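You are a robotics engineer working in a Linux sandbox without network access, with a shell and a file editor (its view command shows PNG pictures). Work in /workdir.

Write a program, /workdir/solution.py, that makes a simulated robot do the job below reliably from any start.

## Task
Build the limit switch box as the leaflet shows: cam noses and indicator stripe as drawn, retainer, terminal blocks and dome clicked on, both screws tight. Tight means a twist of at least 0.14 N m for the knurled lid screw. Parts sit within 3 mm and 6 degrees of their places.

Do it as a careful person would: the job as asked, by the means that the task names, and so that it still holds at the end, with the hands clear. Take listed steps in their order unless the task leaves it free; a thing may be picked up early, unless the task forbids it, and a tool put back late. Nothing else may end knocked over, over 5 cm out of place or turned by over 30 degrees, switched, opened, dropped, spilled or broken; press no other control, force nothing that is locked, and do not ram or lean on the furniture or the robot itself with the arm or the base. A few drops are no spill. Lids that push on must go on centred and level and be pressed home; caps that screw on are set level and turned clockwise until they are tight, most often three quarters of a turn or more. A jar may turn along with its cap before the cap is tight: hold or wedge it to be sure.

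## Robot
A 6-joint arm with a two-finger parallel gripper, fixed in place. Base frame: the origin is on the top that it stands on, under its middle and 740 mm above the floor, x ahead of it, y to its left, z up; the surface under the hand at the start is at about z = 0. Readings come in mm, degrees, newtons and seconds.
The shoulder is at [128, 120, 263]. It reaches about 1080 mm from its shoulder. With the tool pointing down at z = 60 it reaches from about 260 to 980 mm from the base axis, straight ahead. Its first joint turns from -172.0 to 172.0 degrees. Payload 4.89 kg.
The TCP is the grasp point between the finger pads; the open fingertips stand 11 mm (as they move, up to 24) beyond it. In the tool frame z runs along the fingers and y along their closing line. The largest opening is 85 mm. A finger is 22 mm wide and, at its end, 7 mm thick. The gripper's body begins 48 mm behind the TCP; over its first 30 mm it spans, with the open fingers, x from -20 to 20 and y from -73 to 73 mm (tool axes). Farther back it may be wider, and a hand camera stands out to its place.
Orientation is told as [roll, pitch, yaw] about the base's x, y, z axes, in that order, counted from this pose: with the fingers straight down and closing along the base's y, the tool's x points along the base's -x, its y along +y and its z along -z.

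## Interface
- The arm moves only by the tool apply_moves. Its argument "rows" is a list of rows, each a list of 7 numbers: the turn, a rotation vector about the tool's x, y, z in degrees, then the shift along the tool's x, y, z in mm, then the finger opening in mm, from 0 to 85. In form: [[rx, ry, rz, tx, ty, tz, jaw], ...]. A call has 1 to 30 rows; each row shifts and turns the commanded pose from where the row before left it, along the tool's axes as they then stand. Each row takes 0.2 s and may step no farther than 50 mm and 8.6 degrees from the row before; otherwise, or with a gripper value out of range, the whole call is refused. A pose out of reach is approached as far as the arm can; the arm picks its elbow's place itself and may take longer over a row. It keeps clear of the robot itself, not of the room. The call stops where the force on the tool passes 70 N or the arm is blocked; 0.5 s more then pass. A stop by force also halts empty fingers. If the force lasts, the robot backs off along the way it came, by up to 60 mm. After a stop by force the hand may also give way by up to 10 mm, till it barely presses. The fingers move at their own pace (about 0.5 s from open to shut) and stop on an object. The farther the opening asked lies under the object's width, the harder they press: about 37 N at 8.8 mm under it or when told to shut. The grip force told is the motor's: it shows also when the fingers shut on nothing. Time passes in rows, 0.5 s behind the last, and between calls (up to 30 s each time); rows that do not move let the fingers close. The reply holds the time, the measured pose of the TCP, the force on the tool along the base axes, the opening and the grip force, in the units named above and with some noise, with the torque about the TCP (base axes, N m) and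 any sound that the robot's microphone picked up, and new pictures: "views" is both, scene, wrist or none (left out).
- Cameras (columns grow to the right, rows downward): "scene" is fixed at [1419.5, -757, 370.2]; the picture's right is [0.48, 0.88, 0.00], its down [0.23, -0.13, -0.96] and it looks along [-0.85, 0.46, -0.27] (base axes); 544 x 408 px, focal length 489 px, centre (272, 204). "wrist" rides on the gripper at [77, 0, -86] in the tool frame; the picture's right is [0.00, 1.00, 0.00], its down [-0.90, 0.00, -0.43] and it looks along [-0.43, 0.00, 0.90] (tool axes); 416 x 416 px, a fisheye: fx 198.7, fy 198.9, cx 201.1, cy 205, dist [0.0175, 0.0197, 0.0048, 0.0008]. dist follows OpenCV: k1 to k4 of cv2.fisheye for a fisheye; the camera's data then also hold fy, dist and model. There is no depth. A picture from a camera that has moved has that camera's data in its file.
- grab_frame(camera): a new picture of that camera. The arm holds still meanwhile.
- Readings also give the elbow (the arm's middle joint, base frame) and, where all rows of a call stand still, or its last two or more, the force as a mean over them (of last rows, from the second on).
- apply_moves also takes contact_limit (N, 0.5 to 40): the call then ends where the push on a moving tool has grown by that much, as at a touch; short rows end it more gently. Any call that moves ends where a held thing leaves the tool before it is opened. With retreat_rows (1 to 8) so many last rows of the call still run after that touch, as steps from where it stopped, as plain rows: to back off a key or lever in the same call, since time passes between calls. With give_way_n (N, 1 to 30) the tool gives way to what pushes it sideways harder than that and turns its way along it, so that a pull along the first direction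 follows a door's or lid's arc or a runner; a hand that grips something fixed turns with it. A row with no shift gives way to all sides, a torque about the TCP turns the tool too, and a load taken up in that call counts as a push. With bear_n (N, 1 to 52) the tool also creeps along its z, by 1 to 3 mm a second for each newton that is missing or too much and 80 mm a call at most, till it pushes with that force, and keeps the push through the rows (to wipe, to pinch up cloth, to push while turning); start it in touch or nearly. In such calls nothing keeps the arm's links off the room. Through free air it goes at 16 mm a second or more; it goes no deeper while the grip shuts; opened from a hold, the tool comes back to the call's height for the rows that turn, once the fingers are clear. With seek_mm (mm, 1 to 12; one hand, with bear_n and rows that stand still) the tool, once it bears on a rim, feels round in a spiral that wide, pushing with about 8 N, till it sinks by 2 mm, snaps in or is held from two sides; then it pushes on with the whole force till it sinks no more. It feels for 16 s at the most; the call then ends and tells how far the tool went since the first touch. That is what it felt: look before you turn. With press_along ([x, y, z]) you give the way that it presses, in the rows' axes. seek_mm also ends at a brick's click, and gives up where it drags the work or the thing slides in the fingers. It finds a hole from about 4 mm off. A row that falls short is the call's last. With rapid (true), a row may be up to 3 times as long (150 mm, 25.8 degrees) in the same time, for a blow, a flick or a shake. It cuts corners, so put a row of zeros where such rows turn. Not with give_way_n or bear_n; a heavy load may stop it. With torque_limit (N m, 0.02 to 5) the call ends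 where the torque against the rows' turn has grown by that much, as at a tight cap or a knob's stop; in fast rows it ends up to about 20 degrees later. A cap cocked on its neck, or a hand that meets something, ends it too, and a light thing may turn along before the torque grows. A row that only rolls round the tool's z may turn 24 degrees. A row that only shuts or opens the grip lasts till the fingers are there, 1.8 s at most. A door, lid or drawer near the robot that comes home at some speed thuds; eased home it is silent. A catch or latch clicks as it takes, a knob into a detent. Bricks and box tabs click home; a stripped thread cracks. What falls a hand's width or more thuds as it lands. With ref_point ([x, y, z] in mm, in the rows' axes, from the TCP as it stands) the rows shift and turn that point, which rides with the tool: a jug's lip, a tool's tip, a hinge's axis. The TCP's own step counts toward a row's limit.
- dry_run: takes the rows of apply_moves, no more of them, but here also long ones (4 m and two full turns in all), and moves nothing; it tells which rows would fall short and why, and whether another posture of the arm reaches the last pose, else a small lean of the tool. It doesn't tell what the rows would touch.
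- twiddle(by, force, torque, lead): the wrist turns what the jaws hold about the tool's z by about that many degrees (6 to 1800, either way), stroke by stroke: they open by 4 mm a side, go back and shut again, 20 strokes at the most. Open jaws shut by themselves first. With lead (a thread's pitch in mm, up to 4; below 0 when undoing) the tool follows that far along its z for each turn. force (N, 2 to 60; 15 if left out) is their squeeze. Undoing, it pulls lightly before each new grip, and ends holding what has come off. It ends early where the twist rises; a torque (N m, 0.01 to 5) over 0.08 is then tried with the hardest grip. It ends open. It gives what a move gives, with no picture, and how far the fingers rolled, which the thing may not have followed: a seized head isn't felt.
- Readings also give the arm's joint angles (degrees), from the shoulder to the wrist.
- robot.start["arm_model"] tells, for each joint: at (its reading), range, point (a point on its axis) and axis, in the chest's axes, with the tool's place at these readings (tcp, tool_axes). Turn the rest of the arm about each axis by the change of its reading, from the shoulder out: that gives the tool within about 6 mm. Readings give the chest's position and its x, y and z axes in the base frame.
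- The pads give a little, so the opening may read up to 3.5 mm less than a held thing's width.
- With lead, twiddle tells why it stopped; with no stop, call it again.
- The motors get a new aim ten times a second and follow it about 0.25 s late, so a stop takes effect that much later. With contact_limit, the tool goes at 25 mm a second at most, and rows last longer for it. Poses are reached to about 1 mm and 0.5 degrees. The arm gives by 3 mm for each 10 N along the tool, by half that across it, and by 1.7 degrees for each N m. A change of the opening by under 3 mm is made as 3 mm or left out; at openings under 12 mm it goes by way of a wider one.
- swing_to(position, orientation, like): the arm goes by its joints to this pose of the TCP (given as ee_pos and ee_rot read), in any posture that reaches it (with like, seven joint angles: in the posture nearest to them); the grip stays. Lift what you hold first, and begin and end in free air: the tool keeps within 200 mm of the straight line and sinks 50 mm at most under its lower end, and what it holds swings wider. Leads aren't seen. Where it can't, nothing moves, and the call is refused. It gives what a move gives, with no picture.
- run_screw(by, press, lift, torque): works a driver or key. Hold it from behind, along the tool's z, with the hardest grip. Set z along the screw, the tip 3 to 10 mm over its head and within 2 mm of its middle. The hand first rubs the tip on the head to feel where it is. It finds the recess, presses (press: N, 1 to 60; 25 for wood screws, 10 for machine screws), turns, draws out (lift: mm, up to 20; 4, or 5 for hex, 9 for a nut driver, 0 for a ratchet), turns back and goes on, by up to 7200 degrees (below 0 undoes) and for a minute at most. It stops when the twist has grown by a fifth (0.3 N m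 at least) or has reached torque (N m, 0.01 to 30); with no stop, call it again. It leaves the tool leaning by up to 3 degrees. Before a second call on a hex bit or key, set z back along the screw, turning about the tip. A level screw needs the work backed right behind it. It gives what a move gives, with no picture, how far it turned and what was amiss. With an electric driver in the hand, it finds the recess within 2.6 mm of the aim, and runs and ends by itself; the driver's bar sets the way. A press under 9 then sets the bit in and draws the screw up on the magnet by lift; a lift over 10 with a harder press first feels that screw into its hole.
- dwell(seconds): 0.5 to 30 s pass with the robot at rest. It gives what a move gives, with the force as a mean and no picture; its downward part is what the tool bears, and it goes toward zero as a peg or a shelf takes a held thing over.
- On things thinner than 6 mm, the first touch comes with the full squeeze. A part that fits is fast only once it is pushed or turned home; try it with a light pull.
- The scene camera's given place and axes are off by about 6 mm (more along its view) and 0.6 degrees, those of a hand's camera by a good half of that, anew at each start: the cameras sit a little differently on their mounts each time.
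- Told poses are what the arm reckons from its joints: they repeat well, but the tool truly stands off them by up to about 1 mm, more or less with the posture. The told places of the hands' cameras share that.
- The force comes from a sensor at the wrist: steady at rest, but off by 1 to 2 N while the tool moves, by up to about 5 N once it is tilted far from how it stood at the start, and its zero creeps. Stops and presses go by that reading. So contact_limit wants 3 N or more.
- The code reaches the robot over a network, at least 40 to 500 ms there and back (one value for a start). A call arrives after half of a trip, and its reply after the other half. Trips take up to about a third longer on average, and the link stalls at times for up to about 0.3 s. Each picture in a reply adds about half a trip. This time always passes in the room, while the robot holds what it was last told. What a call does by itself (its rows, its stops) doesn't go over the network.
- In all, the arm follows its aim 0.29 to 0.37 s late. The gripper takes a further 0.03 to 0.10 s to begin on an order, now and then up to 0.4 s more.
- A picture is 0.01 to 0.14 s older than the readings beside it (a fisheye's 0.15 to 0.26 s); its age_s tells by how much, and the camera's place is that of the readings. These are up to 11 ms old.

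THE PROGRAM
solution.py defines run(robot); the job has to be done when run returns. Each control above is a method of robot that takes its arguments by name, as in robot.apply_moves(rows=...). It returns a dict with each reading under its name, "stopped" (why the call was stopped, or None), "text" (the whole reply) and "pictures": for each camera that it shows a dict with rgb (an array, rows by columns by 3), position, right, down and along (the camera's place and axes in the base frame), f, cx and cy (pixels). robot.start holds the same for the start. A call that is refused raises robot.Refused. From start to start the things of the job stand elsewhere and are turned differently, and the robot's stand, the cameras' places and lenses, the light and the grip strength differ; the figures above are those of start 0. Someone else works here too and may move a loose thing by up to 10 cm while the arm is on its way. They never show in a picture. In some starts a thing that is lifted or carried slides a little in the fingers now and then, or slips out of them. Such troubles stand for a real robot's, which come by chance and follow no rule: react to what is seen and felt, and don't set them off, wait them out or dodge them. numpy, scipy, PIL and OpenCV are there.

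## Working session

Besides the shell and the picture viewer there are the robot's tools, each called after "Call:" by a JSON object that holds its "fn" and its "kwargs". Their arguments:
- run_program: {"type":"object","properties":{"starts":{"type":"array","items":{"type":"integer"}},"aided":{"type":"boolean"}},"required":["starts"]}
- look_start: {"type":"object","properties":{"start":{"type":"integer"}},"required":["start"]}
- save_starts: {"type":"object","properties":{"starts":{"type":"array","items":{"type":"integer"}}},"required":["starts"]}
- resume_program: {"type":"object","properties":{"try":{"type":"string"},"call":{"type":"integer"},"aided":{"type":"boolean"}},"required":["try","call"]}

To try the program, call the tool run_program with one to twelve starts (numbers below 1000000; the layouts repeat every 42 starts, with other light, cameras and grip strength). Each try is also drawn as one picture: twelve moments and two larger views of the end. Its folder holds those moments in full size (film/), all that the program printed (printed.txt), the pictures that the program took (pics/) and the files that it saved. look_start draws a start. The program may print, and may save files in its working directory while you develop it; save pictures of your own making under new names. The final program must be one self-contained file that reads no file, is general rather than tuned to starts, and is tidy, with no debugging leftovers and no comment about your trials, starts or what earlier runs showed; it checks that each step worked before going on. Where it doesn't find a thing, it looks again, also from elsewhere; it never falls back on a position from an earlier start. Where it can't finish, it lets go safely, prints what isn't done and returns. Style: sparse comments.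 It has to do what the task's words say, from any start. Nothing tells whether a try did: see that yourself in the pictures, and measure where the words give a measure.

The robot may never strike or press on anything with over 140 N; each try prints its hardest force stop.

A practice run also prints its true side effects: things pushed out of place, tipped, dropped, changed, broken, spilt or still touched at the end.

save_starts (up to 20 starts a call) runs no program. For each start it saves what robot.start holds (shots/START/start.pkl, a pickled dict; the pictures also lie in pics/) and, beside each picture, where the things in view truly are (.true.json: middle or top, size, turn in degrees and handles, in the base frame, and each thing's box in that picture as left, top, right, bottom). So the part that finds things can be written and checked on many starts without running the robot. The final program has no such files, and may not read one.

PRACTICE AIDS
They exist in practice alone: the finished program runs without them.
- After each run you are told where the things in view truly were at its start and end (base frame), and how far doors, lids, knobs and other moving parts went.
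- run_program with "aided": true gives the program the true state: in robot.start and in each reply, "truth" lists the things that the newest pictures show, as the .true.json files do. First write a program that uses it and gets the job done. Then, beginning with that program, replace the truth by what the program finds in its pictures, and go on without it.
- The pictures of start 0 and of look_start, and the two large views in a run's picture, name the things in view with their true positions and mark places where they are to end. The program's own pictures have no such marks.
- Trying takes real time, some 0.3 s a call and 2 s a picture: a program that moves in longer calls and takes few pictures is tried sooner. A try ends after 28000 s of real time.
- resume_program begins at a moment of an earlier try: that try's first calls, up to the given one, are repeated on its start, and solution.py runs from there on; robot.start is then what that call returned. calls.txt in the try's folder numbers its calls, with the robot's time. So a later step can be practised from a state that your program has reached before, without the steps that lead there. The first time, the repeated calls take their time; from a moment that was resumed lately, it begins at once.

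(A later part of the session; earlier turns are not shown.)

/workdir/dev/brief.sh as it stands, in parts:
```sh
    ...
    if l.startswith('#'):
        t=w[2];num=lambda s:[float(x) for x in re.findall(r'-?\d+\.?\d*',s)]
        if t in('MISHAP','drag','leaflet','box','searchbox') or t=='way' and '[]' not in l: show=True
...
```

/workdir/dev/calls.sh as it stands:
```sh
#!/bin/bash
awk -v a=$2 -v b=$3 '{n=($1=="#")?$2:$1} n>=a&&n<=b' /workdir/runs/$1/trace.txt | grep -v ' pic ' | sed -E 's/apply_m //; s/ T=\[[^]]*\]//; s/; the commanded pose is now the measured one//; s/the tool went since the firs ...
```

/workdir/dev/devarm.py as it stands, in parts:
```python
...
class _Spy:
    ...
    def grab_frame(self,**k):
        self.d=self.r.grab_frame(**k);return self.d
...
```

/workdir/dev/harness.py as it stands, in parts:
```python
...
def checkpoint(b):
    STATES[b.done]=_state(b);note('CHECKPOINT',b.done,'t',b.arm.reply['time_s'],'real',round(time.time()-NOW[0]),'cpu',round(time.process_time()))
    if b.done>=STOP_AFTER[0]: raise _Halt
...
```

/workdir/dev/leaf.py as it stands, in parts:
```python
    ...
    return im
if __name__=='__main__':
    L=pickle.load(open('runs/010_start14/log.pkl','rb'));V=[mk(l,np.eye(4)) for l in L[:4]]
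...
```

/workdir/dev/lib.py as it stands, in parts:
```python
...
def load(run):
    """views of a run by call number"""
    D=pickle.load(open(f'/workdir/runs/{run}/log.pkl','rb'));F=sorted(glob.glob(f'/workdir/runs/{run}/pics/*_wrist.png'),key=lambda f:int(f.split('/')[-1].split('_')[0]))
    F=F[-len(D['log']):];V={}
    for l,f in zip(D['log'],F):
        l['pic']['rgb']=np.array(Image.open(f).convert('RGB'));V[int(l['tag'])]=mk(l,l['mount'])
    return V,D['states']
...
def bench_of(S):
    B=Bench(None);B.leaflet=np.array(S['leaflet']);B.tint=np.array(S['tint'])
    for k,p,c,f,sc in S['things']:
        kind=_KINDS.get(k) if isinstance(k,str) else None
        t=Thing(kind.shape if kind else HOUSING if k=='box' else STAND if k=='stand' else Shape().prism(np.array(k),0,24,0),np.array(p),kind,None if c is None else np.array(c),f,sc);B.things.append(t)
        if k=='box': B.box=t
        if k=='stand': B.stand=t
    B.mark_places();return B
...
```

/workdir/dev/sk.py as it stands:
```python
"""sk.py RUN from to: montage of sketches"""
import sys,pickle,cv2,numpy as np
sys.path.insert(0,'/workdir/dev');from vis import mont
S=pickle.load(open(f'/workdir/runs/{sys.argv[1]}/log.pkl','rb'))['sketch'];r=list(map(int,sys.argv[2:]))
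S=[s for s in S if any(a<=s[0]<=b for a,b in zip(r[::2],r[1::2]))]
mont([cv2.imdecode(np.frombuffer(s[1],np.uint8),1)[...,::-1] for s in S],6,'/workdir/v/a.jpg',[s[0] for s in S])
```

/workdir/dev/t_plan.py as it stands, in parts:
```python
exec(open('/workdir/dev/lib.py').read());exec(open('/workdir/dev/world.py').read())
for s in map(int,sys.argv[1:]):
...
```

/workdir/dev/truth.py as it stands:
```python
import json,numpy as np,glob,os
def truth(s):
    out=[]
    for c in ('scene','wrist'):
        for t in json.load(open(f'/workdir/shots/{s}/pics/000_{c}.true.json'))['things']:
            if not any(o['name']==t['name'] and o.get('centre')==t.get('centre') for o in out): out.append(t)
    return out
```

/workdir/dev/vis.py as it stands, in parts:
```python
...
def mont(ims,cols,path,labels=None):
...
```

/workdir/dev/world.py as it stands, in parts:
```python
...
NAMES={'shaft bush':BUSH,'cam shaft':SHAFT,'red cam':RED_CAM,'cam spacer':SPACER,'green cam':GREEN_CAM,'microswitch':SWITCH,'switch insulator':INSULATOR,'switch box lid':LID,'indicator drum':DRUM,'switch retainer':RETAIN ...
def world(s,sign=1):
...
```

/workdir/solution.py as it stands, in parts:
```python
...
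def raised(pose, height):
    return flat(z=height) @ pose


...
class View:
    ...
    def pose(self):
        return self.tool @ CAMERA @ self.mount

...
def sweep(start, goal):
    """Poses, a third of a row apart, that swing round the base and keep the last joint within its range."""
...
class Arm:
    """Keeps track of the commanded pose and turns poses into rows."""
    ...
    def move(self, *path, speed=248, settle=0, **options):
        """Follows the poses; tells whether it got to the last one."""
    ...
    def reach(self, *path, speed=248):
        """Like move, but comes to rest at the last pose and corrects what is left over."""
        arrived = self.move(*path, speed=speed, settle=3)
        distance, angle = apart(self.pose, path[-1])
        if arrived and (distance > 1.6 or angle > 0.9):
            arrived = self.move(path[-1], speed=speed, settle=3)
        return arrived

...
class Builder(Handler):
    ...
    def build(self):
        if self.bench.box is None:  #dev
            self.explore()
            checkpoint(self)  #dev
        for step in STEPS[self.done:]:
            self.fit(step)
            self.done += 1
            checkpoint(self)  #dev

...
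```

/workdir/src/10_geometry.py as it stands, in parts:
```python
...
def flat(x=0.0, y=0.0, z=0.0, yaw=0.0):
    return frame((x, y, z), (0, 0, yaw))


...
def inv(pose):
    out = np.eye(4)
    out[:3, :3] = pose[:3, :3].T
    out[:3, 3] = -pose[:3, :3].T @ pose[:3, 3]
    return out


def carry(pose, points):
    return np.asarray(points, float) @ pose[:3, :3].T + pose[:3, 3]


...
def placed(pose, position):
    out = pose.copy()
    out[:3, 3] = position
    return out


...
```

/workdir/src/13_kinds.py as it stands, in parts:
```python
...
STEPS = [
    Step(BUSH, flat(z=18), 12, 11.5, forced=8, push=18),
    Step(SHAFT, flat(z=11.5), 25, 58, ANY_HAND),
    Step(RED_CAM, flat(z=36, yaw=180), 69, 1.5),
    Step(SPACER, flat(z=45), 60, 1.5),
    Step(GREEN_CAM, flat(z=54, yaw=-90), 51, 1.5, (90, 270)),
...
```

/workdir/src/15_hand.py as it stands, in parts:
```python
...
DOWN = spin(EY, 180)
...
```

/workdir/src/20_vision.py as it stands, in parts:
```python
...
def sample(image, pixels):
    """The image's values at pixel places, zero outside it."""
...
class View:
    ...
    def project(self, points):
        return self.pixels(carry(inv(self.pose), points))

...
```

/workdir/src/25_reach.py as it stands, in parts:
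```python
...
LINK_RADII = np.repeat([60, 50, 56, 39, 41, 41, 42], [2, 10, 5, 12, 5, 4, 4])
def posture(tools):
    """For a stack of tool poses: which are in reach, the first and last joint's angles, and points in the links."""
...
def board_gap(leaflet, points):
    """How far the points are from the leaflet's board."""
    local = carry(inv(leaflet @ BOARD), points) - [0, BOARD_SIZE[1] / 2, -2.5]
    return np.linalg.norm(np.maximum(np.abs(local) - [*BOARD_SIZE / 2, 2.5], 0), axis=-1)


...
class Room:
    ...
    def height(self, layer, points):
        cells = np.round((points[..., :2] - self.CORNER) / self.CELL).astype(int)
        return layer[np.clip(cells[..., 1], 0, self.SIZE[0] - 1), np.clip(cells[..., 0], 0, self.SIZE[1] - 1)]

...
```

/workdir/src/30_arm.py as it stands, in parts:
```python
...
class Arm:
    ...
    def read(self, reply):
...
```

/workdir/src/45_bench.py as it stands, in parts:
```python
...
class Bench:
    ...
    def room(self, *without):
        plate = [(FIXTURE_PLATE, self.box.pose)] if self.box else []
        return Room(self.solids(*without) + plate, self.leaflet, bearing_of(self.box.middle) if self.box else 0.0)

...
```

```bash
cd /workdir; cat > /tmp/a.py <<'E'
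exec(open('/workdir/dev/lib.py').read())
def T(p,r):
    t=placed(DOWN,p);t[:3,:3]=Rotation.from_euler('xyz',r,degrees=True).as_matrix()@DOWN[:3,:3];return t
cases=[('021_start46',10,[305.0,-448.7,36.2],[-0.1,58.2,60.0]),('021_start55',10,[499.1,-328.2,48.8],[-0.7,58.2,99.7]),('021_start55',9,[473.4,-335.3,45.0],[-0.6,58.1,179.4]),('021_start49',14,[259.6,-389.3,34.2],[-0.1,40.2,131.4]),('021_start43',13,[815.8,-365.6,34.8],[0.3,40.4,175.8]),('021_start34',1,[166.4,97.1,280.3],[-4.9,-28.1,-130.1])]
for run,k,p,r in cases:
    S=pickle.load(open(f'runs/{run}/log.pkl','rb'))['states'][k];B=bench_of(S);t=T(p,r);ok,f,l,L=posture(t[None]);L=L[0];room=B.room()
    print(run,ok,f,l,'elbow',L[16],'inner',L[28],'bend',L[33],'wrist',L[37],L[-1]);print('  over',(L[:,2]-room.height(room.wide,L)-LINK_RADII)[17:].round(),'board',(board_gap(B.leaflet,L)-LINK_RADII).min().round())
E
python3 /tmp/a.py; python3 - <<'E'
import pickle,glob
d=pickle.load(open(sorted(glob.glob('/workdir/shots/*/start.pkl'))[0],'rb'));print(d['arm_model']);print([k for k in d])
E
ls runs/021_start46/film; ls runs/021_start46/pics | sed -n 100,104p
```

```text
021_start46 [ True] [-55.61] [-132.37] elbow [ 282.3  -276.95  498.02] inner [ 256.4  -274.51  106.38] bend [ 361.2  -202.77  106.38] wrist [ 398.22 -256.85  152.25] [ 377.83 -321.95  126.84]
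  over [412. 376. 341. 305. 270. 234. 198. 163. 127.  92.  56.  20.  18.  18.  65.  65.  65.  54.  73.  66.  85. 106.  90.  75.  68.] board 58.0
021_start55 [ True] [-35.99] [-153.01] elbow [ 365.81 -188.7   491.53] inner [ 334.34 -190.57  100.29] bend [408.97 -87.81 100.29] wrist [ 451.02 -118.35  161.11] [ 472.4  -184.47  139.43]
  over [427. 391. 355. 320. 284. 249. 213. 178. 142. 106.  71.  35.  33.  33.  33.  59.  59.  44.  69.  95. 120. 145. 113.  97.  58.] board 250.0
021_start55 [ True] [-78.06] [112.] elbow [ 154.86 -318.08  529.8 ] inner [ 124.04 -269.03  141.58] bend [ 248.3  -242.76  141.58] wrist [ 264.02 -317.1   166.62] [ 327.37 -335.57  135.89]
  over [491. 456. 420. 385. 350. 314. 279. 244. 208. 173. 138. 103. 101. 101. 101. 101. 101.  94. 105. 115. 126. 141. 126. 110.  94.] board 379.0
021_start49 [ True] [-98.23] [138.02] elbow [  38.99 -333.82  526.58] inner [  42.86 -167.35  171.14] bend [ 168.55 -185.53  171.14] wrist [ 158.5  -255.04  209.46] [ 185.96 -306.22  165.57]
  over [488. 455. 423. 391. 358. 224. 192. 159. 127.  95.  62.  30.  28.  28.  28.  28.  28.  19.  35.  50.  66. 166. 143. 120.  98.] board 123.0
021_start43 [ True] [-41.59] [149.87] elbow [ 352.16 -223.19  477.9 ] inner [ 513.33 -392.96  162.84] bend [ 597.63 -297.97  162.84] wrist [ 647.1  -341.87  207.84] [ 704.69 -356.54  165.78]
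  over [439. 410. 382. 353. 244. 215. 187. 144. 105.  77.  48.  19.  17.  17.  17.  41.  41.  85. 100. 132. 167. 192. 169. 147. 124.] board 124.0
021_start34 [ True] [10.04] [144.43] elbow [-195.23  -17.75  603.44] inner [188.45  29.84 535.69] bend [166.32 154.9  535.69] wrist [237.55 167.5  501.53] [229.63 149.38 431.47]
  over [564. 456. 450. 444. 208. 202. 195. 189. 183. 177. 171. 395. 393. 393. 393. 393. 393. 401. 387. 475. 461. 469. 442. 416. 389.] board 207.0
{'at': [-29.48, -6.59, 0.0, 114.86, 108.24, 90.0, -29.48], 'range': [[-170.0, 170.0], [-95.0, 112.0], [0.0, 0.0], [2.0, 164.0], [-66.0, 273.0], [-170.0, 170.0], [-175.0, 175.0]], 'point': [[60.0, 0.0, 0.0], [127.9, 120.1, 0.0], [127.9, 120.1, 0.0], [21.0, 30.1, 422.2], [345.0, -153.1, 299.3], [407.5, -42.5, 299.3], [494.5, -91.7, 199.3]], 'axis': [[0.0, 0.0, 1.0], [0.4921, 0.8705, 0.0], [0.0, 0.0, 0.0], [0.4921, 0.8705, 0.0], [-0.4921, -0.8705, 0.0], [-0.8705, 0.4921, 0.0005], [-0.0004, 0.0003, -1.0]], 'slides': [False, False, False, False, False, False, False], 'tcp': [494.5, -91.7, 57.2], 'tool_axes': [[-1.0, -0.0001, 0.0004], [-0.0001, 1.0, 0.0003], [-0.0004, 0.0003, -1.0]]}
['stopped', 'text', 'time_s', 'ee_pos', 'ee_rot', 'contact_force', 'torque', 'opening', 'grasp_force', 'joint angles', 'elbow', 'chest position', 'chest axes', 'pictures', 'arm_model']
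00_0s.png
01_60s.png
02_121s.png
03_235s.png
04_373s.png
05_594s.png
06_863s.png
07_1067s.png
08_1316s.png
09_1711s.png
10_2147s.png
11_2684s.png
1048_wrist.png
1056_wrist.json
1056_wrist.png
1058_wrist.json
1058_wrist.png
```

```bash
cd /workdir; cp solution.py /tmp/sol_021.py; cat > dev/exp_fore.py <<'E'
def run(robot):
    arm=Arm(robot)
    def T(p,r):
        t=placed(DOWN,p);t[:3,:3]=Rotation.from_euler('xyz',r,degrees=True).as_matrix()@DOWN[:3,:3];return t
    arm.jaw=24.;arm.move(raised(arm.aim,80))
    for p,r in (([487,-317,300],[0,58,100]),([330,-560,300],[0,58,45]),([560,-520,300],[0,58,80])):
        g=T(p,r);arm.reach(*sweep(arm.aim,g)[3::3]);arm.reach(placed(g,[*p[:2],85]))
        for z in range(75,20,-4):
            arm.move(placed(g,[*p[:2],z]),speed=20)
            if 'leant' in arm.reply['text'] or arm.stopped: break
        L=posture(arm.pose[None])[3][0]
        print(arm.reply['ee_pos'],arm.reply['joint angles'],arm.reply['elbow'],L[16].round(),L[28].round(),[l for l in arm.reply['text'].split('\n') if 'leant' in l or 'reach' in l])
        robot.grab_frame(camera='scene');arm.move(g)
E
cat src/*.py | grep -v '#dev$' > solution.py; sed -i 's/^            self.explore()/        self.explore()/' solution.py; cat dev/exp_fore.py >> solution.py; python3 -c "compile(open('solution.py').read(),'s','exec')"
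```

```text
(no output)
```

Call:
{"fn": "run_program", "kwargs": {"starts": [55], "aided": true}}

```text
start 55: the program ran to its end; ended at 65 s after 52 calls; force stops 0; side effects: none; picture: runs/022_start55/film.png
truly, at the start (base frame, mm): shaft bush middle [816.0, -195.0, 9.0], turned -87.0 degrees; cam shaft middle [785.0, -226.0, 51.0], turned -45.0 degrees; red cam middle [905.0, -201.0, 5.0], turned 99.0 degrees; cam spacer middle [467.0, -227.0, 5.0], turned 44.0 degrees; green cam middle [727.0, -93.0, 5.0], turned -84.0 degrees; microswitch middle [420.0, -282.0, 5.0], turned 85.0 degrees; microswitch middle [518.0, 78.0, 5.0], turned 70.0 degrees; switch insulator middle [398.0, -81.0, 4.0], turned 172.0 degrees; switch box lid middle [426.0, 198.0, 30.0], turned 172.0 degrees; indicator drum middle [684.0, -355.0, 8.0], turned 33.0 degrees; switch retainer middle [283.0, 0.0, 6.0], turned -52.0 degrees; grey terminal block middle [850.0, -361.0, 8.0], turned 10.0 degrees; blue terminal block middle [763.0, -384.0, 8.0], turned 119.0 degrees; yellow terminal block middle [858.0, -526.0, 8.0], turned 119.0 degrees; knurled lid screw middle [597.0, -440.0, 6.0], turned -80.0 degrees; knurled lid screw middle [607.0, -300.0, 6.0], turned -7.0 degrees
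truly, at the end (base frame, mm): shaft bush middle [816.0, -195.0, 9.0], turned -87.0 degrees; cam shaft middle [785.0, -226.0, 51.0], turned -45.0 degrees; red cam middle [905.0, -201.0, 5.0], turned 99.0 degrees; cam spacer middle [467.0, -227.0, 5.0], turned 44.0 degrees; green cam middle [727.0, -93.0, 5.0], turned -84.0 degrees; microswitch middle [420.0, -282.0, 5.0], turned 85.0 degrees; microswitch middle [518.0, 78.0, 5.0], turned 70.0 degrees; switch insulator middle [398.0, -81.0, 4.0], turned 172.0 degrees; switch box lid middle [426.0, 198.0, 30.0], turned 172.0 degrees; indicator drum middle [684.0, -355.0, 8.0], turned 33.0 degrees; switch retainer middle [283.0, 0.0, 6.0], turned -52.0 degrees; grey terminal block middle [850.0, -361.0, 8.0], turned 10.0 degrees; blue terminal block middle [763.0, -384.0, 8.0], turned 119.0 degrees; yellow terminal block middle [858.0, -526.0, 8.0], turned 119.0 degrees; knurled lid screw middle [597.0, -440.0, 6.0], turned -80.0 degrees; knurled lid screw middle [607.0, -300.0, 6.0], turned -7.0 degrees
[487.0, -317.1, 35.3] [-35.5, 59.7, 0.0, 127.2, 235.7, 126.6, -152.3] [362.9, -207.0, 477.1] [ 374. -191.  478.] [ 325. -180.   88.] ['the forearm leant on something, up to 7 N']
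[330.0, -559.6, 23.1] [-58.2, 57.5, 0.0, 104.9, 182.6, 145.6, -113.9] [255.0, -300.8, 491.1] [ 272. -290.  491.] [ 317. -402.  117.] []
[560.3, -519.5, 23.4] [-43.0, 64.2, 0.0, 93.2, 198.3, 135.4, -140.7] [344.0, -256.1, 448.1] [ 358. -241.  448.] [ 455. -359.   86.] []
```

```bash
cd /workdir; ls runs/022_start55/pics; python3 - <<'E'
import glob,cv2,numpy as np
F=sorted(glob.glob('/workdir/runs/022_start55/pics/*scene.png'))[-3:]
cv2.imwrite('/workdir/v/a.jpg',np.hstack([cv2.resize(cv2.imread(f)[20:330,100:450],None,fx=1.7,fy=1.7,interpolation=cv2.INTER_CUBIC) for f in F]))
E
```

```text
000_scene.json
000_scene.png
000_wrist.json
000_wrist.png
018_scene.json
018_scene.png
039_scene.json
039_scene.png
060_scene.json
060_scene.png
```

View /workdir/v/a.jpg

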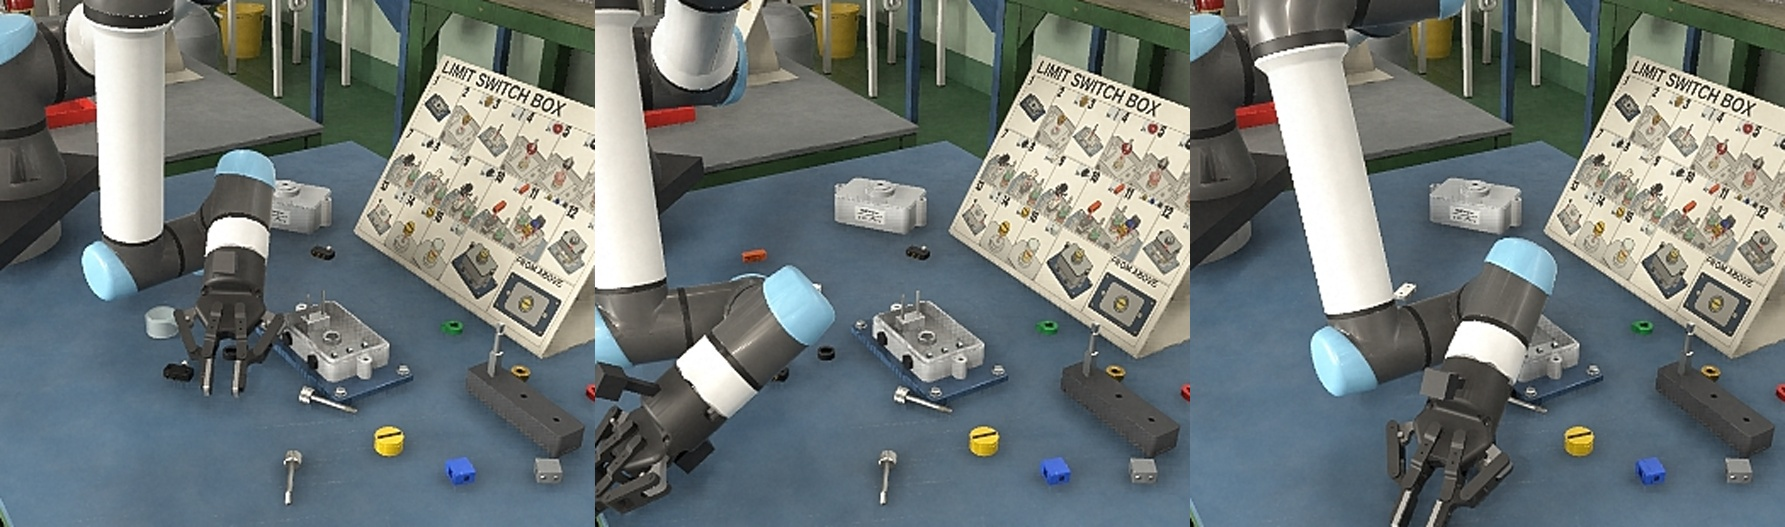

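```bash
cd /workdir; cat > dev/slides.py <<'E'
"""slides.py RUN...: true motion in the fingers between the two in-hand pictures"""
exec(open('/workdir/dev/lib.py').read())
for run in sys.argv[1:]:
    D=pickle.load(open(f'/workdir/runs/{run}/log.pkl','rb'));tr=open(f'/workdir/runs/{run}/trace.txt').read().split('\n')
    holds={}
    for l in tr:
        w=l.split()
        if l.startswith('#') and w[2] in('hold','MISHAP'): holds.setdefault(w[1],[]).append(' '.join(w[2:]))
    prev=None
    for l in D['log']:
        if l['tag'] not in holds or not holds[l['tag']][0].startswith('hold'): continue
        T=l['tool'];c=[(np.linalg.norm(np.array(t['centre'])-T[:3,3]),t) for t in l['truth'] if 'leaflet' not in t['name']]
        d,t=min(c,key=lambda x:x[0]);loc=carry(inv(T),t['centre']);first=sum(h.startswith('hold') for h in holds[l['tag']])==1
        if first: prev=(t['name'],loc,t.get('tilt'));continue
        c=[t for _,t in c if t['name']==prev[0]]
        if not c: print(run,l['tag'],prev[0],'unseen');continue
        t=min(c,key=lambda t:np.linalg.norm(np.array(t['centre'])-T[:3,3]));loc=carry(inv(T),t['centre'])
        if np.abs(loc-prev[1]).max()>1.3 or any('slid' in h for h in holds[l['tag']]): print(run[4:],l['tag'],t['name'],(loc-prev[1]).round(1),'tilt',t.get('tilt'),' | '.join(holds[l['tag']]))
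E
python3 dev/slides.py 021_start{0,34,43,44,46,47,49,55} 020_start{10,20}; python3 dev/sk.py 021_start34 130 175
```

```text
start0 160 cam shaft [ 1.   0.5 66. ] tilt 0 hold 1 0.5 [ 0.1 -0.2 0. ] [-0. -0. -0.] | hold 29 0.51 [ 0.1 -0.1 0. ] [-0. 0. -0.1]
start0 182 cam shaft [ 1.3 -0.8 65.3] tilt 2 hold 1 0.54 [ 0.1 -0.2 0. ] [-0. -0. 0.] | hold 29 0.55 [ 0.1 -0.1 0. ] [-0. -0. 0.]
start0 739 grey terminal block [ 70.2 156.  120.9] tilt 0 hold 1 0.35 [-0. -0.2 -0. ] [ 0. -0. -0.] | hold 29 0.36 [-0.4 -0.1 0. ] [ 0. -0.7 -0.1]
start34 141 cam shaft [-12.    0.6  23.8] tilt 17 hold 1 0.1 [-0. -0.2 -0. ] [0. 0. 0.] | hold 29 0.26 [-9.7 0.1 -0. ] [-0. 0.3 -0.3]
start34 161 cam shaft [-13.6  -0.3  21.5] tilt 23 hold 1 0.23 [0. 0. 0.] [ 0. -0. -0.1] | hold 29 0.36 [-7.4 -0.2 -0. ] [ 0. 0.3 -0.7]
start43 160 red cam [1.7 0.9 0.7] tilt 0 hold 1 0.51 [-0. -0.2 0. ] [-0. -0. -0.2] | hold 29 0.54 [-0.4 -0. -0. ] [-0. 1.1 -0.5]
start43 291 microswitch [-0.   0.   4.3] tilt 0 hold 1 0.19 [-0. -0.3 -0. ] [-0. -0. 1.] | hold 29 0.36 [ 2.1 -0.1 0. ] [ 0. -0.5 -1.6] | MISHAP the microswitch has slid in the fingers
start43 406 yellow terminal block [ 1.3  1.7 -0. ] tilt 0 hold 1 0.53 [0. 0.6 0. ] [-0. -0. 0.1] | hold 29 0.55 [0.1 0.2 0. ] [-0. -0.2 -0.5]
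start43 534 knurled lid screw [-1.3  1.8  0.4] tilt 1 hold 1 0.67 [-0.1 -0.5 -0. ] [-0. -0. -1.] | hold 29 0.72 [ 10.5 0.3 -10. ] [-0.1 12.7 0.5]
start43 568 knurled lid screw [-1.7  1.3 -0.5] tilt 1 hold 1 0.58 [-0. 0.8 0. ] [ 0. -0. 1.6] | hold 29 0.66 [ 10.7 -0.1 -10.2] [ 0. 13. -0.]
start43 603 indicator drum [-0.9 -1.3  0.6] tilt 0 hold 1 0.64 [-0.1 0. 0. ] [-0. 0. 0.1] | hold 29 0.67 [0.1 0. 0. ] [-0. 1. 0.2]
start43 626 knurled lid screw [132.9  40.  120.7] tilt 0 hold 1 0.37 [-0. -0.1 -0. ] [-0. -0. -0.] | hold 29 0.39 [-0.4 -0. -0. ] [-0. -0.8 -0.1]
start44 269 microswitch [-1.   1.6  0.2] tilt 0 hold 1 0.52 [-0. -0.1 -0. ] [-0. -0. -0.1] | hold 29 0.53 [-0. -0. -0.] [-0. -0.9 -0.1]
start46 368 blue terminal block [ 0.4 -0.4  2.9] tilt 0 hold 1 0.21 [-0.1 -0.1 -0. ] [ 0. 0. -0.3] | hold 29 0.44 [ 3.7 -0.1 -0. ] [ 0. 0.3 -1.5] | MISHAP the blue terminal block has slid in the fingers
start46 969 knurled lid screw [-237.   -88.3  121.3] tilt 0 hold 1 0.44 [-0.1 -0.1 -0. ] [ 0. -0. -0.] | hold 29 0.47 [-0.5 0. -0. ] [-0. -1. -0.1]
start47 627 knurled lid screw [ -41.5 -128.3  121.8] tilt 0 hold 1 0.31 [ 0. -0.2 -0. ] [ 0. -0. 0.] | hold 29 0.3 [-0.2 -0.2 -0. ] [ 0. -0.4 0.1]
start49 106 shaft bush [1.3 0.2 0.2] tilt 0 hold 1 0.47 [ 0.1 -0. 0. ] [-0. -0. 0.] | hold 29 0.52 [ 0.1 -0. -0. ] [-0. -1.1 -0. ]
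start55 749 knurled lid screw [-0.9 -0.2 -0.7] tilt 1 hold 1 0.36 [-0.1 -1.8 0. ] [ 0. -0. -2.2] | hold 29 0.49 [-0.7 1.4 0.2] [-0. -0.4 4. ] | MISHAP the lid screw has slid in the fingers
start55 825 knurled lid screw [ 111.9 -174.7  121.9] tilt 0 hold 1 0.41 [-0.1 -0.1 -0. ] [-0. -0. 0.] | hold 29 0.47 [-0.6 0.1 -0. ] [-0. -1.6 -0.1]
start10 227 switch insulator [-1.1 -1.   1.4] tilt 0 hold 1 0.55 [ 0.3 -0.1 0. ] [-0. -0. 0.3] | hold 29 0.62 [0.5 0. 0. ] [0. 0.1 0. ]
start10 547 knurled lid screw [-1.3 -0.5 -0.1] tilt 1 hold 1 0.58 [-0.1 -0.3 -0. ] [ 0. 0. -0.3] | hold 29 0.66 [-3. -0.3 1.7] [-0. -2.7 -0.5]
start10 652 grey terminal block [ 31.1 165.1 121.1] tilt 0 hold 1 0.39 [-0.1 -0.1 -0. ] [ 0. -0. 0.1] | hold 29 0.46 [-0.7 -0. -0. ] [ 0. -1.4 0.2]
```

View /workdir/v/a.jpg

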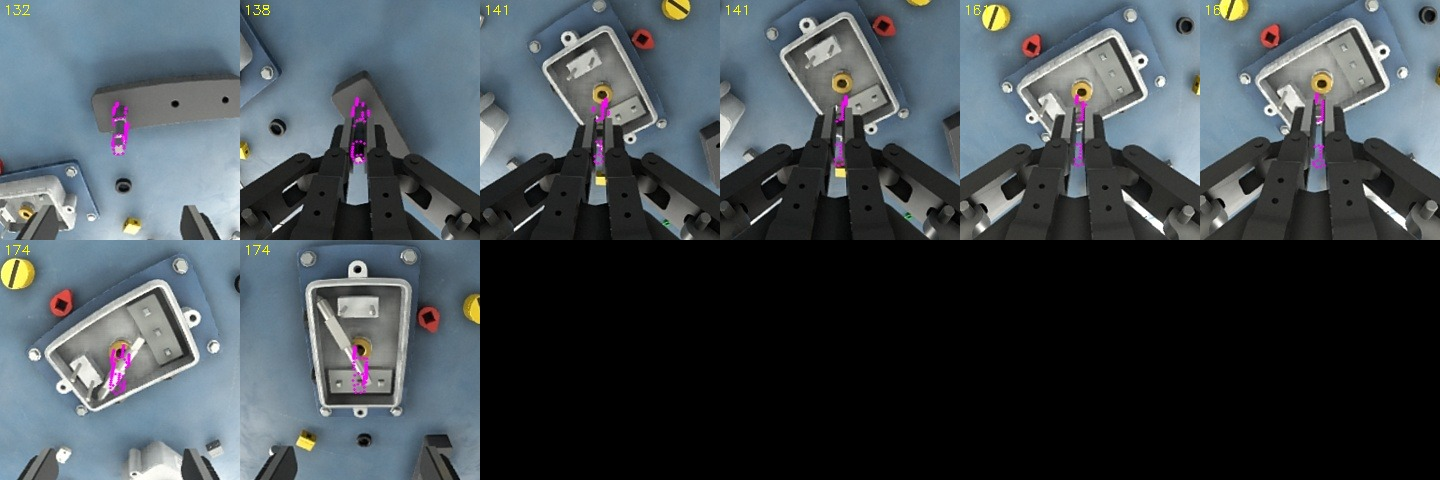

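```bash
cd /workdir; W=170 bash dev/calls.sh 021_start34 133 143; echo; W=170 bash dev/calls.sh 021_start44 570 580; echo;  W=170 bash dev/calls.sh 021_start43 493 499; echo; W=170 bash dev/calls.sh 021_start43 286 291;  W=170 bash dev/calls.sh 021_start46 363 368; python3 - <<'E'
import pickle
for run,tags,name in (('021_start34',('138','141','161','174'),'cam shaft'),('021_start44',('577','581','582','583','584'),'knurled'),('021_start43',('496','500','501','502','503'),'knurled')):
    for l in pickle.load(open(f'/workdir/runs/{run}/log.pkl','rb'))['log']:
        if l['tag'] in tags: print(run,l['tag'],l['tool'][:3,3].round(),[(t['centre'],t['yaw'],t['tilt']) for t in l['truth'] if name in t['name']])
E
```

```text
133 {n:12,j:23} t=289.3 p=[665.0,-255.0,126.0] r=[0.2,-0.1,-30.0] F=[0.17,0.04,0.32] o=23.3 g=0.0 
# 134 pre 0.54 0.58 [0.1 0.2 0. ]
135 {n:4,j:23} t=291.1 p=[664.9,-255.1,114.4] r=[0.2,-0.1,-29.5] F=[0.16,0.09,0.63] o=23.3 g=0.0 
136 {contact_limit:6,n:8,j:23} t=293.4 p=[664.8,-255.0,85.7] r=[0.2,-0.1,-29.5] F=[0.44,-0.11,0.51] o=23.3 g=0.0 
137 {n:3,j:0} t=294.9 p=[664.9,-255.1,85.9] r=[0.2,-0.1,-29.5] F=[0.29,-0.07,0.68] o=8.9 g=43.7 
# 137 closed 9.0 8.9 43.7
# 138 hold 1 0.33 [ 0.  -0.1  0. ] [ 0.  -0.  -0.2]
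139 {n:5,j:0} t=296.8 p=[664.7,-255.1,125.7] r=[0.2,-0.1,-29.5] F=[0.4,0.18,-0.47] o=6.0 g=42.1 
140 {n:10,j:0} t=299.6 p=[499.6,-371.0,127.7] r=[0.2,-0.1,-29.5] F=[-0.36,1.05,3.16] o=6.0 g=42.4 
# 141 hold 1 0.1 [-0.  -0.2 -0. ] [0. 0. 0.]
# 141 hold 29 0.26 [-9.7  0.1 -0. ] [-0.   0.3 -0.3]
# 141 drift 0.85 [-0.   0.2  0. ] -0.03
142 {n:4,j:0} t=301.3 p=[491.3,-365.8,123.4] r=[0.1,-0.6,-30.0] F=[-0.46,0.36,5.17] o=6.0 g=42.6 
143 {n:4,j:0} t=302.9 p=[491.1,-365.4,123.2] r=[0.0,-0.5,-30.0] F=[-2.39,1.18,9.42] o=6.0 g=42.0 

570 {n:19,j:85} t=1229.7 p=[595.4,-535.1,86.4] r=[0.0,-15.2,-60.0] F=[0.16,1.61,0.15] o=85.2 g=0.0 
# 571 examine [ 577.7 -504.6    7.2] {lid scre:(0.69 0.69)}
# 571 found lid screw [ 543.3 -505.     2.1] 90 83 0.69
# 571 fitting 60 48 -35 31
572 {n:15,j:31} t=1236.8 p=[621.1,-504.6,65.8] r=[-0.4,47.9,-0.3] F=[3.24,-1.27,1.23] o=31.2 g=0.0 
# 573 pre 0.69 0.69 [ 0.6 -0.4  0. ]
574 {n:4,j:31} t=1238.6 p=[621.1,-504.7,53.6] r=[-0.4,47.9,0.2] F=[2.47,-0.97,0.58] o=31.2 g=0.0 
575 {contact_limit:6,n:8,j:31} t=1240.9 p=[620.7,-504.4,26.1] r=[-0.4,47.9,0.2] F=[3.0,-1.66,1.51] o=31.2 g=0.0 
576 {n:3,j:0} t=1242.4 p=[620.7,-504.4,26.1] r=[-0.5,47.9,0.2] F=[3.29,-1.58,1.6] o=17.2 g=40.5 
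# 576 closed 17.2 17.2 40.5
# 577 hold 1 0.68 [ 0.3  0.3 -0.3] [-1.6 -0.  -1.5]
578 {n:5,j:0} t=1244.5 p=[621.1,-504.6,65.3] r=[-0.4,47.9,0.2] F=[2.58,-1.82,0.4] o=17.2 g=40.9 
579 {n:21,j:0} t=1246.6 p=[587.4,-459.9,181.7] r=[-13.6,35.3,-14.1] F=[1.6,-1.3,0.1] o=0.0 g=30.0 heard: thud | stopped in row 7: the held thing left the tool
# 579 MISHAP the lid screw has left the fingers
580 {n:14,j:85} t=1250.5 p=[587.0,-544.4,279.9] r=[0.1,0.3,-65.9] F=[0.58,1.06,-0.04] o=85.2 g=0.0 

493 {n:4,j:33} t=1074.4 p=[566.2,-273.3,55.1] r=[0.1,40.0,21.7] F=[-0.04,0.78,-0.27] o=32.8 g=0.0 
494 {contact_limit:6,n:8,j:33} t=1076.8 p=[566.5,-273.4,27.2] r=[0.1,40.0,21.7] F=[0.0,0.86,-0.28] o=32.8 g=0.0 
495 {n:3,j:0} t=1078.4 p=[566.5,-273.4,27.4] r=[0.1,40.0,21.7] F=[0.08,0.83,-0.03] o=17.6 g=51.0 
# 495 closed 17.2 17.6 51.0
# 496 hold 1 0.22 [ 0.4  0.7 -0.3] [ 1.6 -0.   1.9]
497 {n:5,j:0} t=1080.5 p=[566.2,-273.5,66.9] r=[0.1,40.0,21.7] F=[-0.21,0.58,-0.33] o=17.6 g=50.7 
498 {n:22,j:0} t=1082.4 p=[539.5,-301.7,180.8] r=[-14.0,30.9,5.8] F=[0.0,0.6,0.0] o=0.0 g=40.9 heard: thud | stopped in row 6: the held thing left the tool
# 498 MISHAP the lid screw has left the fingers
499 {n:15,j:85} t=1086.6 p=[539.0,-385.7,280.2] r=[0.1,0.0,-58.7] F=[0.37,0.35,0.03] o=85.3 g=0.1 

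286 {contact_limit:6,n:8,j:48} t=624.0 p=[189.7,-522.1,23.8] r=[0.1,0.1,-47.6] F=[-0.3,0.1,-0.01] o=48.0 g=0.1 
287 {n:3,j:0} t=625.5 p=[189.7,-522.2,24.0] r=[0.0,0.1,-47.6] F=[-0.33,0.12,-0.02] o=34.0 g=50.8 
# 287 closed 33.9 34.0 50.8
# 288 hold 1 0.53 [-0.6 -0.2 -0. ] [-0. -0.  1.]
289 {n:5,j:0} t=627.6 p=[189.8,-522.3,63.6] r=[0.0,0.1,-47.6] F=[-0.17,0.34,-0.57] o=34.0 g=50.1 
290 {n:13,j:0} t=631.0 p=[458.1,-369.0,100.2] r=[0.2,0.0,0.9] F=[-0.44,0.32,-0.08] o=34.0 g=50.7 
# 291 hold 1 0.19 [-0.  -0.3 -0. ] [-0. -0.  1.]
# 291 hold 29 0.36 [ 2.1 -0.1  0. ] [ 0.  -0.5 -1.6]
# 291 MISHAP the microswitch has slid in the fingers
363 {contact_limit:6,n:8,j:29} t=843.6 p=[506.7,-569.8,32.8] r=[0.1,0.2,-50.6] F=[0.73,-0.05,0.75] o=29.5 g=0.1 
364 {n:3,j:0} t=845.3 p=[506.7,-569.8,32.9] r=[0.1,0.2,-50.6] F=[0.64,0.36,1.06] o=14.8 g=48.2 
# 364 closed 15.0 14.8 48.2
# 365 hold 1 0.59 [-0.1 -0.2  0. ] [-0.  -0.   0.8]
366 {n:5,j:0} t=847.6 p=[506.8,-569.6,72.6] r=[0.1,0.2,-50.6] F=[-0.11,-0.37,0.59] o=14.8 g=48.7 
367 {n:12,j:0} t=850.9 p=[537.8,-369.9,70.7] r=[0.2,0.4,0.7] F=[0.31,0.14,0.22] o=14.8 g=49.1 
# 368 hold 1 0.21 [-0.1 -0.1 -0. ] [ 0.   0.  -0.3]
# 368 hold 29 0.44 [ 3.7 -0.1 -0. ] [ 0.   0.3 -1.5]
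# 368 MISHAP the blue terminal block has slid in the fingers
021_start34 138 [ 665. -255.   86.] [([665.0, -255.0, 51.0], 0.0, 0)]
021_start34 141 [ 499. -371.  128.] [([510.0, -376.0, 69.0], -30.0, 17)]
021_start34 161 [ 505. -362.  126.] [([498.0, -373.0, 70.0], -119.0, 23)]
021_start34 174 [ 537. -369.  136.] [([487.0, -383.0, 39.0], -130.0, 72)]
021_start44 577 [ 621. -504.   26.] [([730.0, -351.0, 6.0], 70.0, 84), ([577.0, -505.0, 6.0], -178.0, 84)]
021_start44 581 [ 587. -544.  280.] [([730.0, -351.0, 6.0], 70.0, 84), ([668.0, -458.0, 34.0], 65.0, 180)]
021_start44 583 [ 671. -543.  280.] [([730.0, -351.0, 6.0], 70.0, 84), ([668.0, -458.0, 34.0], 65.0, 180)]
021_start43 496 [ 566. -273.   27.] [([857.0, -372.0, 6.0], -17.0, 84), ([525.0, -287.0, 7.0], -176.0, 84)]
021_start43 500 [ 539. -386.  281.] [([857.0, -372.0, 6.0], -17.0, 84), ([529.0, -273.0, 7.0], -111.0, 84)]
021_start43 502 [ 456. -386.  280.] [([857.0, -372.0, 6.0], -17.0, 84), ([529.0, -273.0, 7.0], -111.0, 84)]
```

```bash
cd /workdir; cat > dev/insp.py <<'E'
"""insp.py RUN...: inspect results against truth"""
exec(open('/workdir/dev/lib.py').read());exec(open('/workdir/dev/world.py').read())
import re
def inspections(run):
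    D=pickle.load(open(f'/workdir/runs/{run}/log.pkl','rb'));tr=open(f'/workdir/runs/{run}/trace.txt').read().split('\n');L={l['tag']:l for l in D['log']};done=0;B=bench_of(D['states'][0]);gap=None
    for l in tr:
        w=l.split()
        if l.startswith('#') and w[2]=='CHECKPOINT': done=int(w[3])
        if l.startswith('#') and w[2]=='press': gap=float(w[4])
        if l.startswith('#') and w[2]=='inspect' and w[1] in L:
            v=[float(x) for x in re.findall(r'-?\d+\.?\d*',l[l.index('inspect'):])];st=STEPS[done];seat=B.box.pose@st.seat;mid=carry(seat,st.kind.shape.middle)
            c=[t for t in L[w[1]]['truth'] or [] if NAMES.get(t['name']) is st.kind];t=min(c,key=lambda t:np.linalg.norm(t['centre']-mid),default=None)
            yield int(w[1]),done,v,gap,None if t is None else (t['centre']-mid,t['tilt'])
if __name__=='__main__':
    R={}
    for run in sys.argv[1:]:
        for c,k,v,gap,t in inspections(run):
            R.setdefault(k,[]).append(f"{v[0]:.2f}:{v[3]:.0f}/{'?' if t is None else round(t[0][2])}/{gap:.0f}")
    for k in R: print(k,STEPS[k].kind.name[:8],' '.join(R[k]))
E
python3 dev/insp.py 021_start{0,43,44,46,47,49,55}; python3 dev/sk.py 021_start0 256 258 306 316 405 407
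```

```text
0 bush 0.62:4/5/3 0.64:-1/1/0 0.73:4/5/4 0.75:-0/1/-0 0.73:7/8/6 0.76:-1/1/0 0.70:6/6/5 0.71:-1/0/0 0.68:1/3/1 0.71:-1/1/0 0.70:6/7/5 0.69:0/1/0 0.66:4/5/4 0.65:-1/1/0
1 shaft 0.37:-2/1/-1 0.47:-1/1/-1 0.49:-1/1/-1 0.48:-1/0/-0 0.42:-1/1/-1 0.44:-1/1/-1 0.46:-1/1/-1
2 red cam 0.49:-1/1/-0 0.62:0/1/1 0.68:0/1/-1 0.64:1/1/-1 0.60:1/1/0 0.55:-0/2/-0 0.57:-1/1/-1
3 spacer 0.47:3/1/-1 0.43:3/1/2 0.43:-0/1/2 0.59:1/1/0 0.61:0/1/-1 0.57:0/1/-0 0.61:1/1/0 0.58:1/2/-1 0.51:0/1/-0
4 green ca 0.49:0/1/0 0.60:-2/1/-0 0.64:1/1/-0 0.61:2/1/-1 0.55:2/1/0 0.59:0/2/0 0.56:1/1/0
5 microswi 0.34:1/1/-0 0.42:0/1/0 0.44:0/1/-0 0.42:1/0/-0 0.37:0/1/-0 0.41:1/1/-0 0.31:0/1/-1
6 insulato 0.71:1/1/0 0.82:1/1/0 0.80:-0/1/-0 0.86:0/0/-0 0.85:1/1/-0 0.78:1/1/-0 0.82:-0/1/0
7 microswi 0.37:4/1/-0 0.35:4/1/-0 0.40:-5/1/0 0.39:-1/1/-0 0.50:1/1/-1 0.48:-1/0/-0 0.41:1/1/-1 0.41:2/1/-0 0.38:-3/1/-1
8 retainer 0.72:2/2/2 0.74:1/1/1 0.77:1/1/1 0.78:1/2/4 0.78:1/1/0 0.76:2/2/1 0.77:2/1/1 0.74:2/2/2 0.73:-0/1/0 0.74:2/3/2 0.75:1/2/0 0.80:2/2/2 0.77:1/1/1
9 blue ter 0.59:1/1/0 0.64:0/1/-0 0.67:1/2/1 0.70:0/1/0 0.65:0/0/0 0.65:0/1/0 0.70:0/1/0 0.59:2/2/1 0.63:0/1/0
10 yellow t 0.65:0/1/0 0.68:2/2/1 0.68:0/1/-0 0.76:2/2/1 0.68:-0/1/0 0.74:2/1/2 0.68:0/0/0 0.69:1/2/1 0.72:0/1/0 0.66:0/1/-0 0.66:0/1/0
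11 grey ter 0.51:1/1/-0 0.59:0/1/0 0.66:1/2/1 0.62:0/1/0 0.60:1/1/4 0.57:0/0/0 0.56:-0/1/-0 0.59:1/2/1 0.59:1/1/0 0.57:2/2/1 0.57:0/1/0
12 lid 0.72:0/1/-0 0.77:-0/1/-0 0.79:-0/1/-1 0.82:-0/1/-0 0.71:-0/1/-0 0.76:-0/2/-1 0.81:-0/1/-0
13 lid scre 0.60:3/5/4 0.58:-1/1/4 0.55:-1/1/4 0.64:4/5/4 0.65:-0/1/4 0.66:3/5/4 0.68:-1/1/4 0.66:-1/1/4 0.62:3/5/4 0.64:-0/1/4 0.65:-0/1/4 0.61:4/5/5 0.67:-0/1/5 0.63:3/5/4 0.63:-1/1/4 0.52:3/5/4 0.66:0/1/4
14 lid scre 0.52:4/5/4 0.53:-0/1/4 0.64:4/5/4 0.61:-0/1/4 0.59:3/5/5 0.66:-0/1/5 0.61:4/5/4 0.59:-1/1/4 0.63:4/5/4 0.53:-1/1/4
15 indicato 0.63:-0/0/0 0.68:-0/1/-0 0.74:0/0/0 0.69:-0/1/0 0.69:-1/0/1
16 dome 0.48:1/?/0 0.48:1/?/1 0.58:1/?/0 0.54:-0/?/0 0.62:1/?/0 0.60:0/?/1 0.52:1/?/-0 0.49:-0/?/1 0.50:1/?/-2 0.52:-0/?/1
```

View /workdir/v/a.jpg

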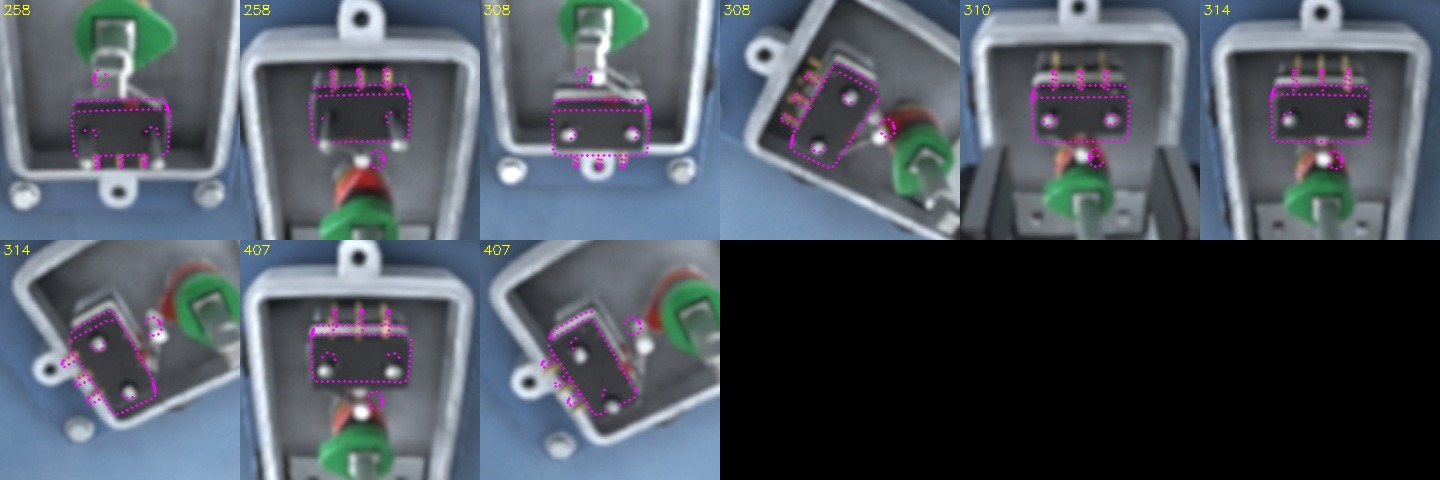

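```bash
cd /workdir; cat > /tmp/a.py <<'E'
exec(open('/workdir/dev/lib.py').read())
import re
ims=[]
for run in ('021_start47','021_start46','021_start55'):
    V,S=load(run)
    for l in open(f'runs/{run}/trace.txt'):
        if ' found microswitch' in l and len(ims)<12:
            c=int(l.split()[1]);n=[float(x) for x in re.findall(r'-?\d+\.?\d*',l[l.index('['):])];P=flat(n[0],n[1],0,n[3])
            cs=[k for k in V if k<=c][-2:]
            for k in cs:
                v=V[k];X,Y=np.meshgrid((np.arange(300)+.5)/5-30,30-(np.arange(300)+.5)/5)
                im=sample(v.rgb,v.project(carry(P,np.dstack([X,Y,0*X+7.5]))));im=(255*(im/255)**.6).astype(np.uint8)
                for g in range(0,300,50): im[g,::3]=im[::3,g]=(255,80,80)
                ims.append(im)
mont(ims,6,'v/a.jpg')
E
python3 /tmp/a.py
```

```text
(no output)
```

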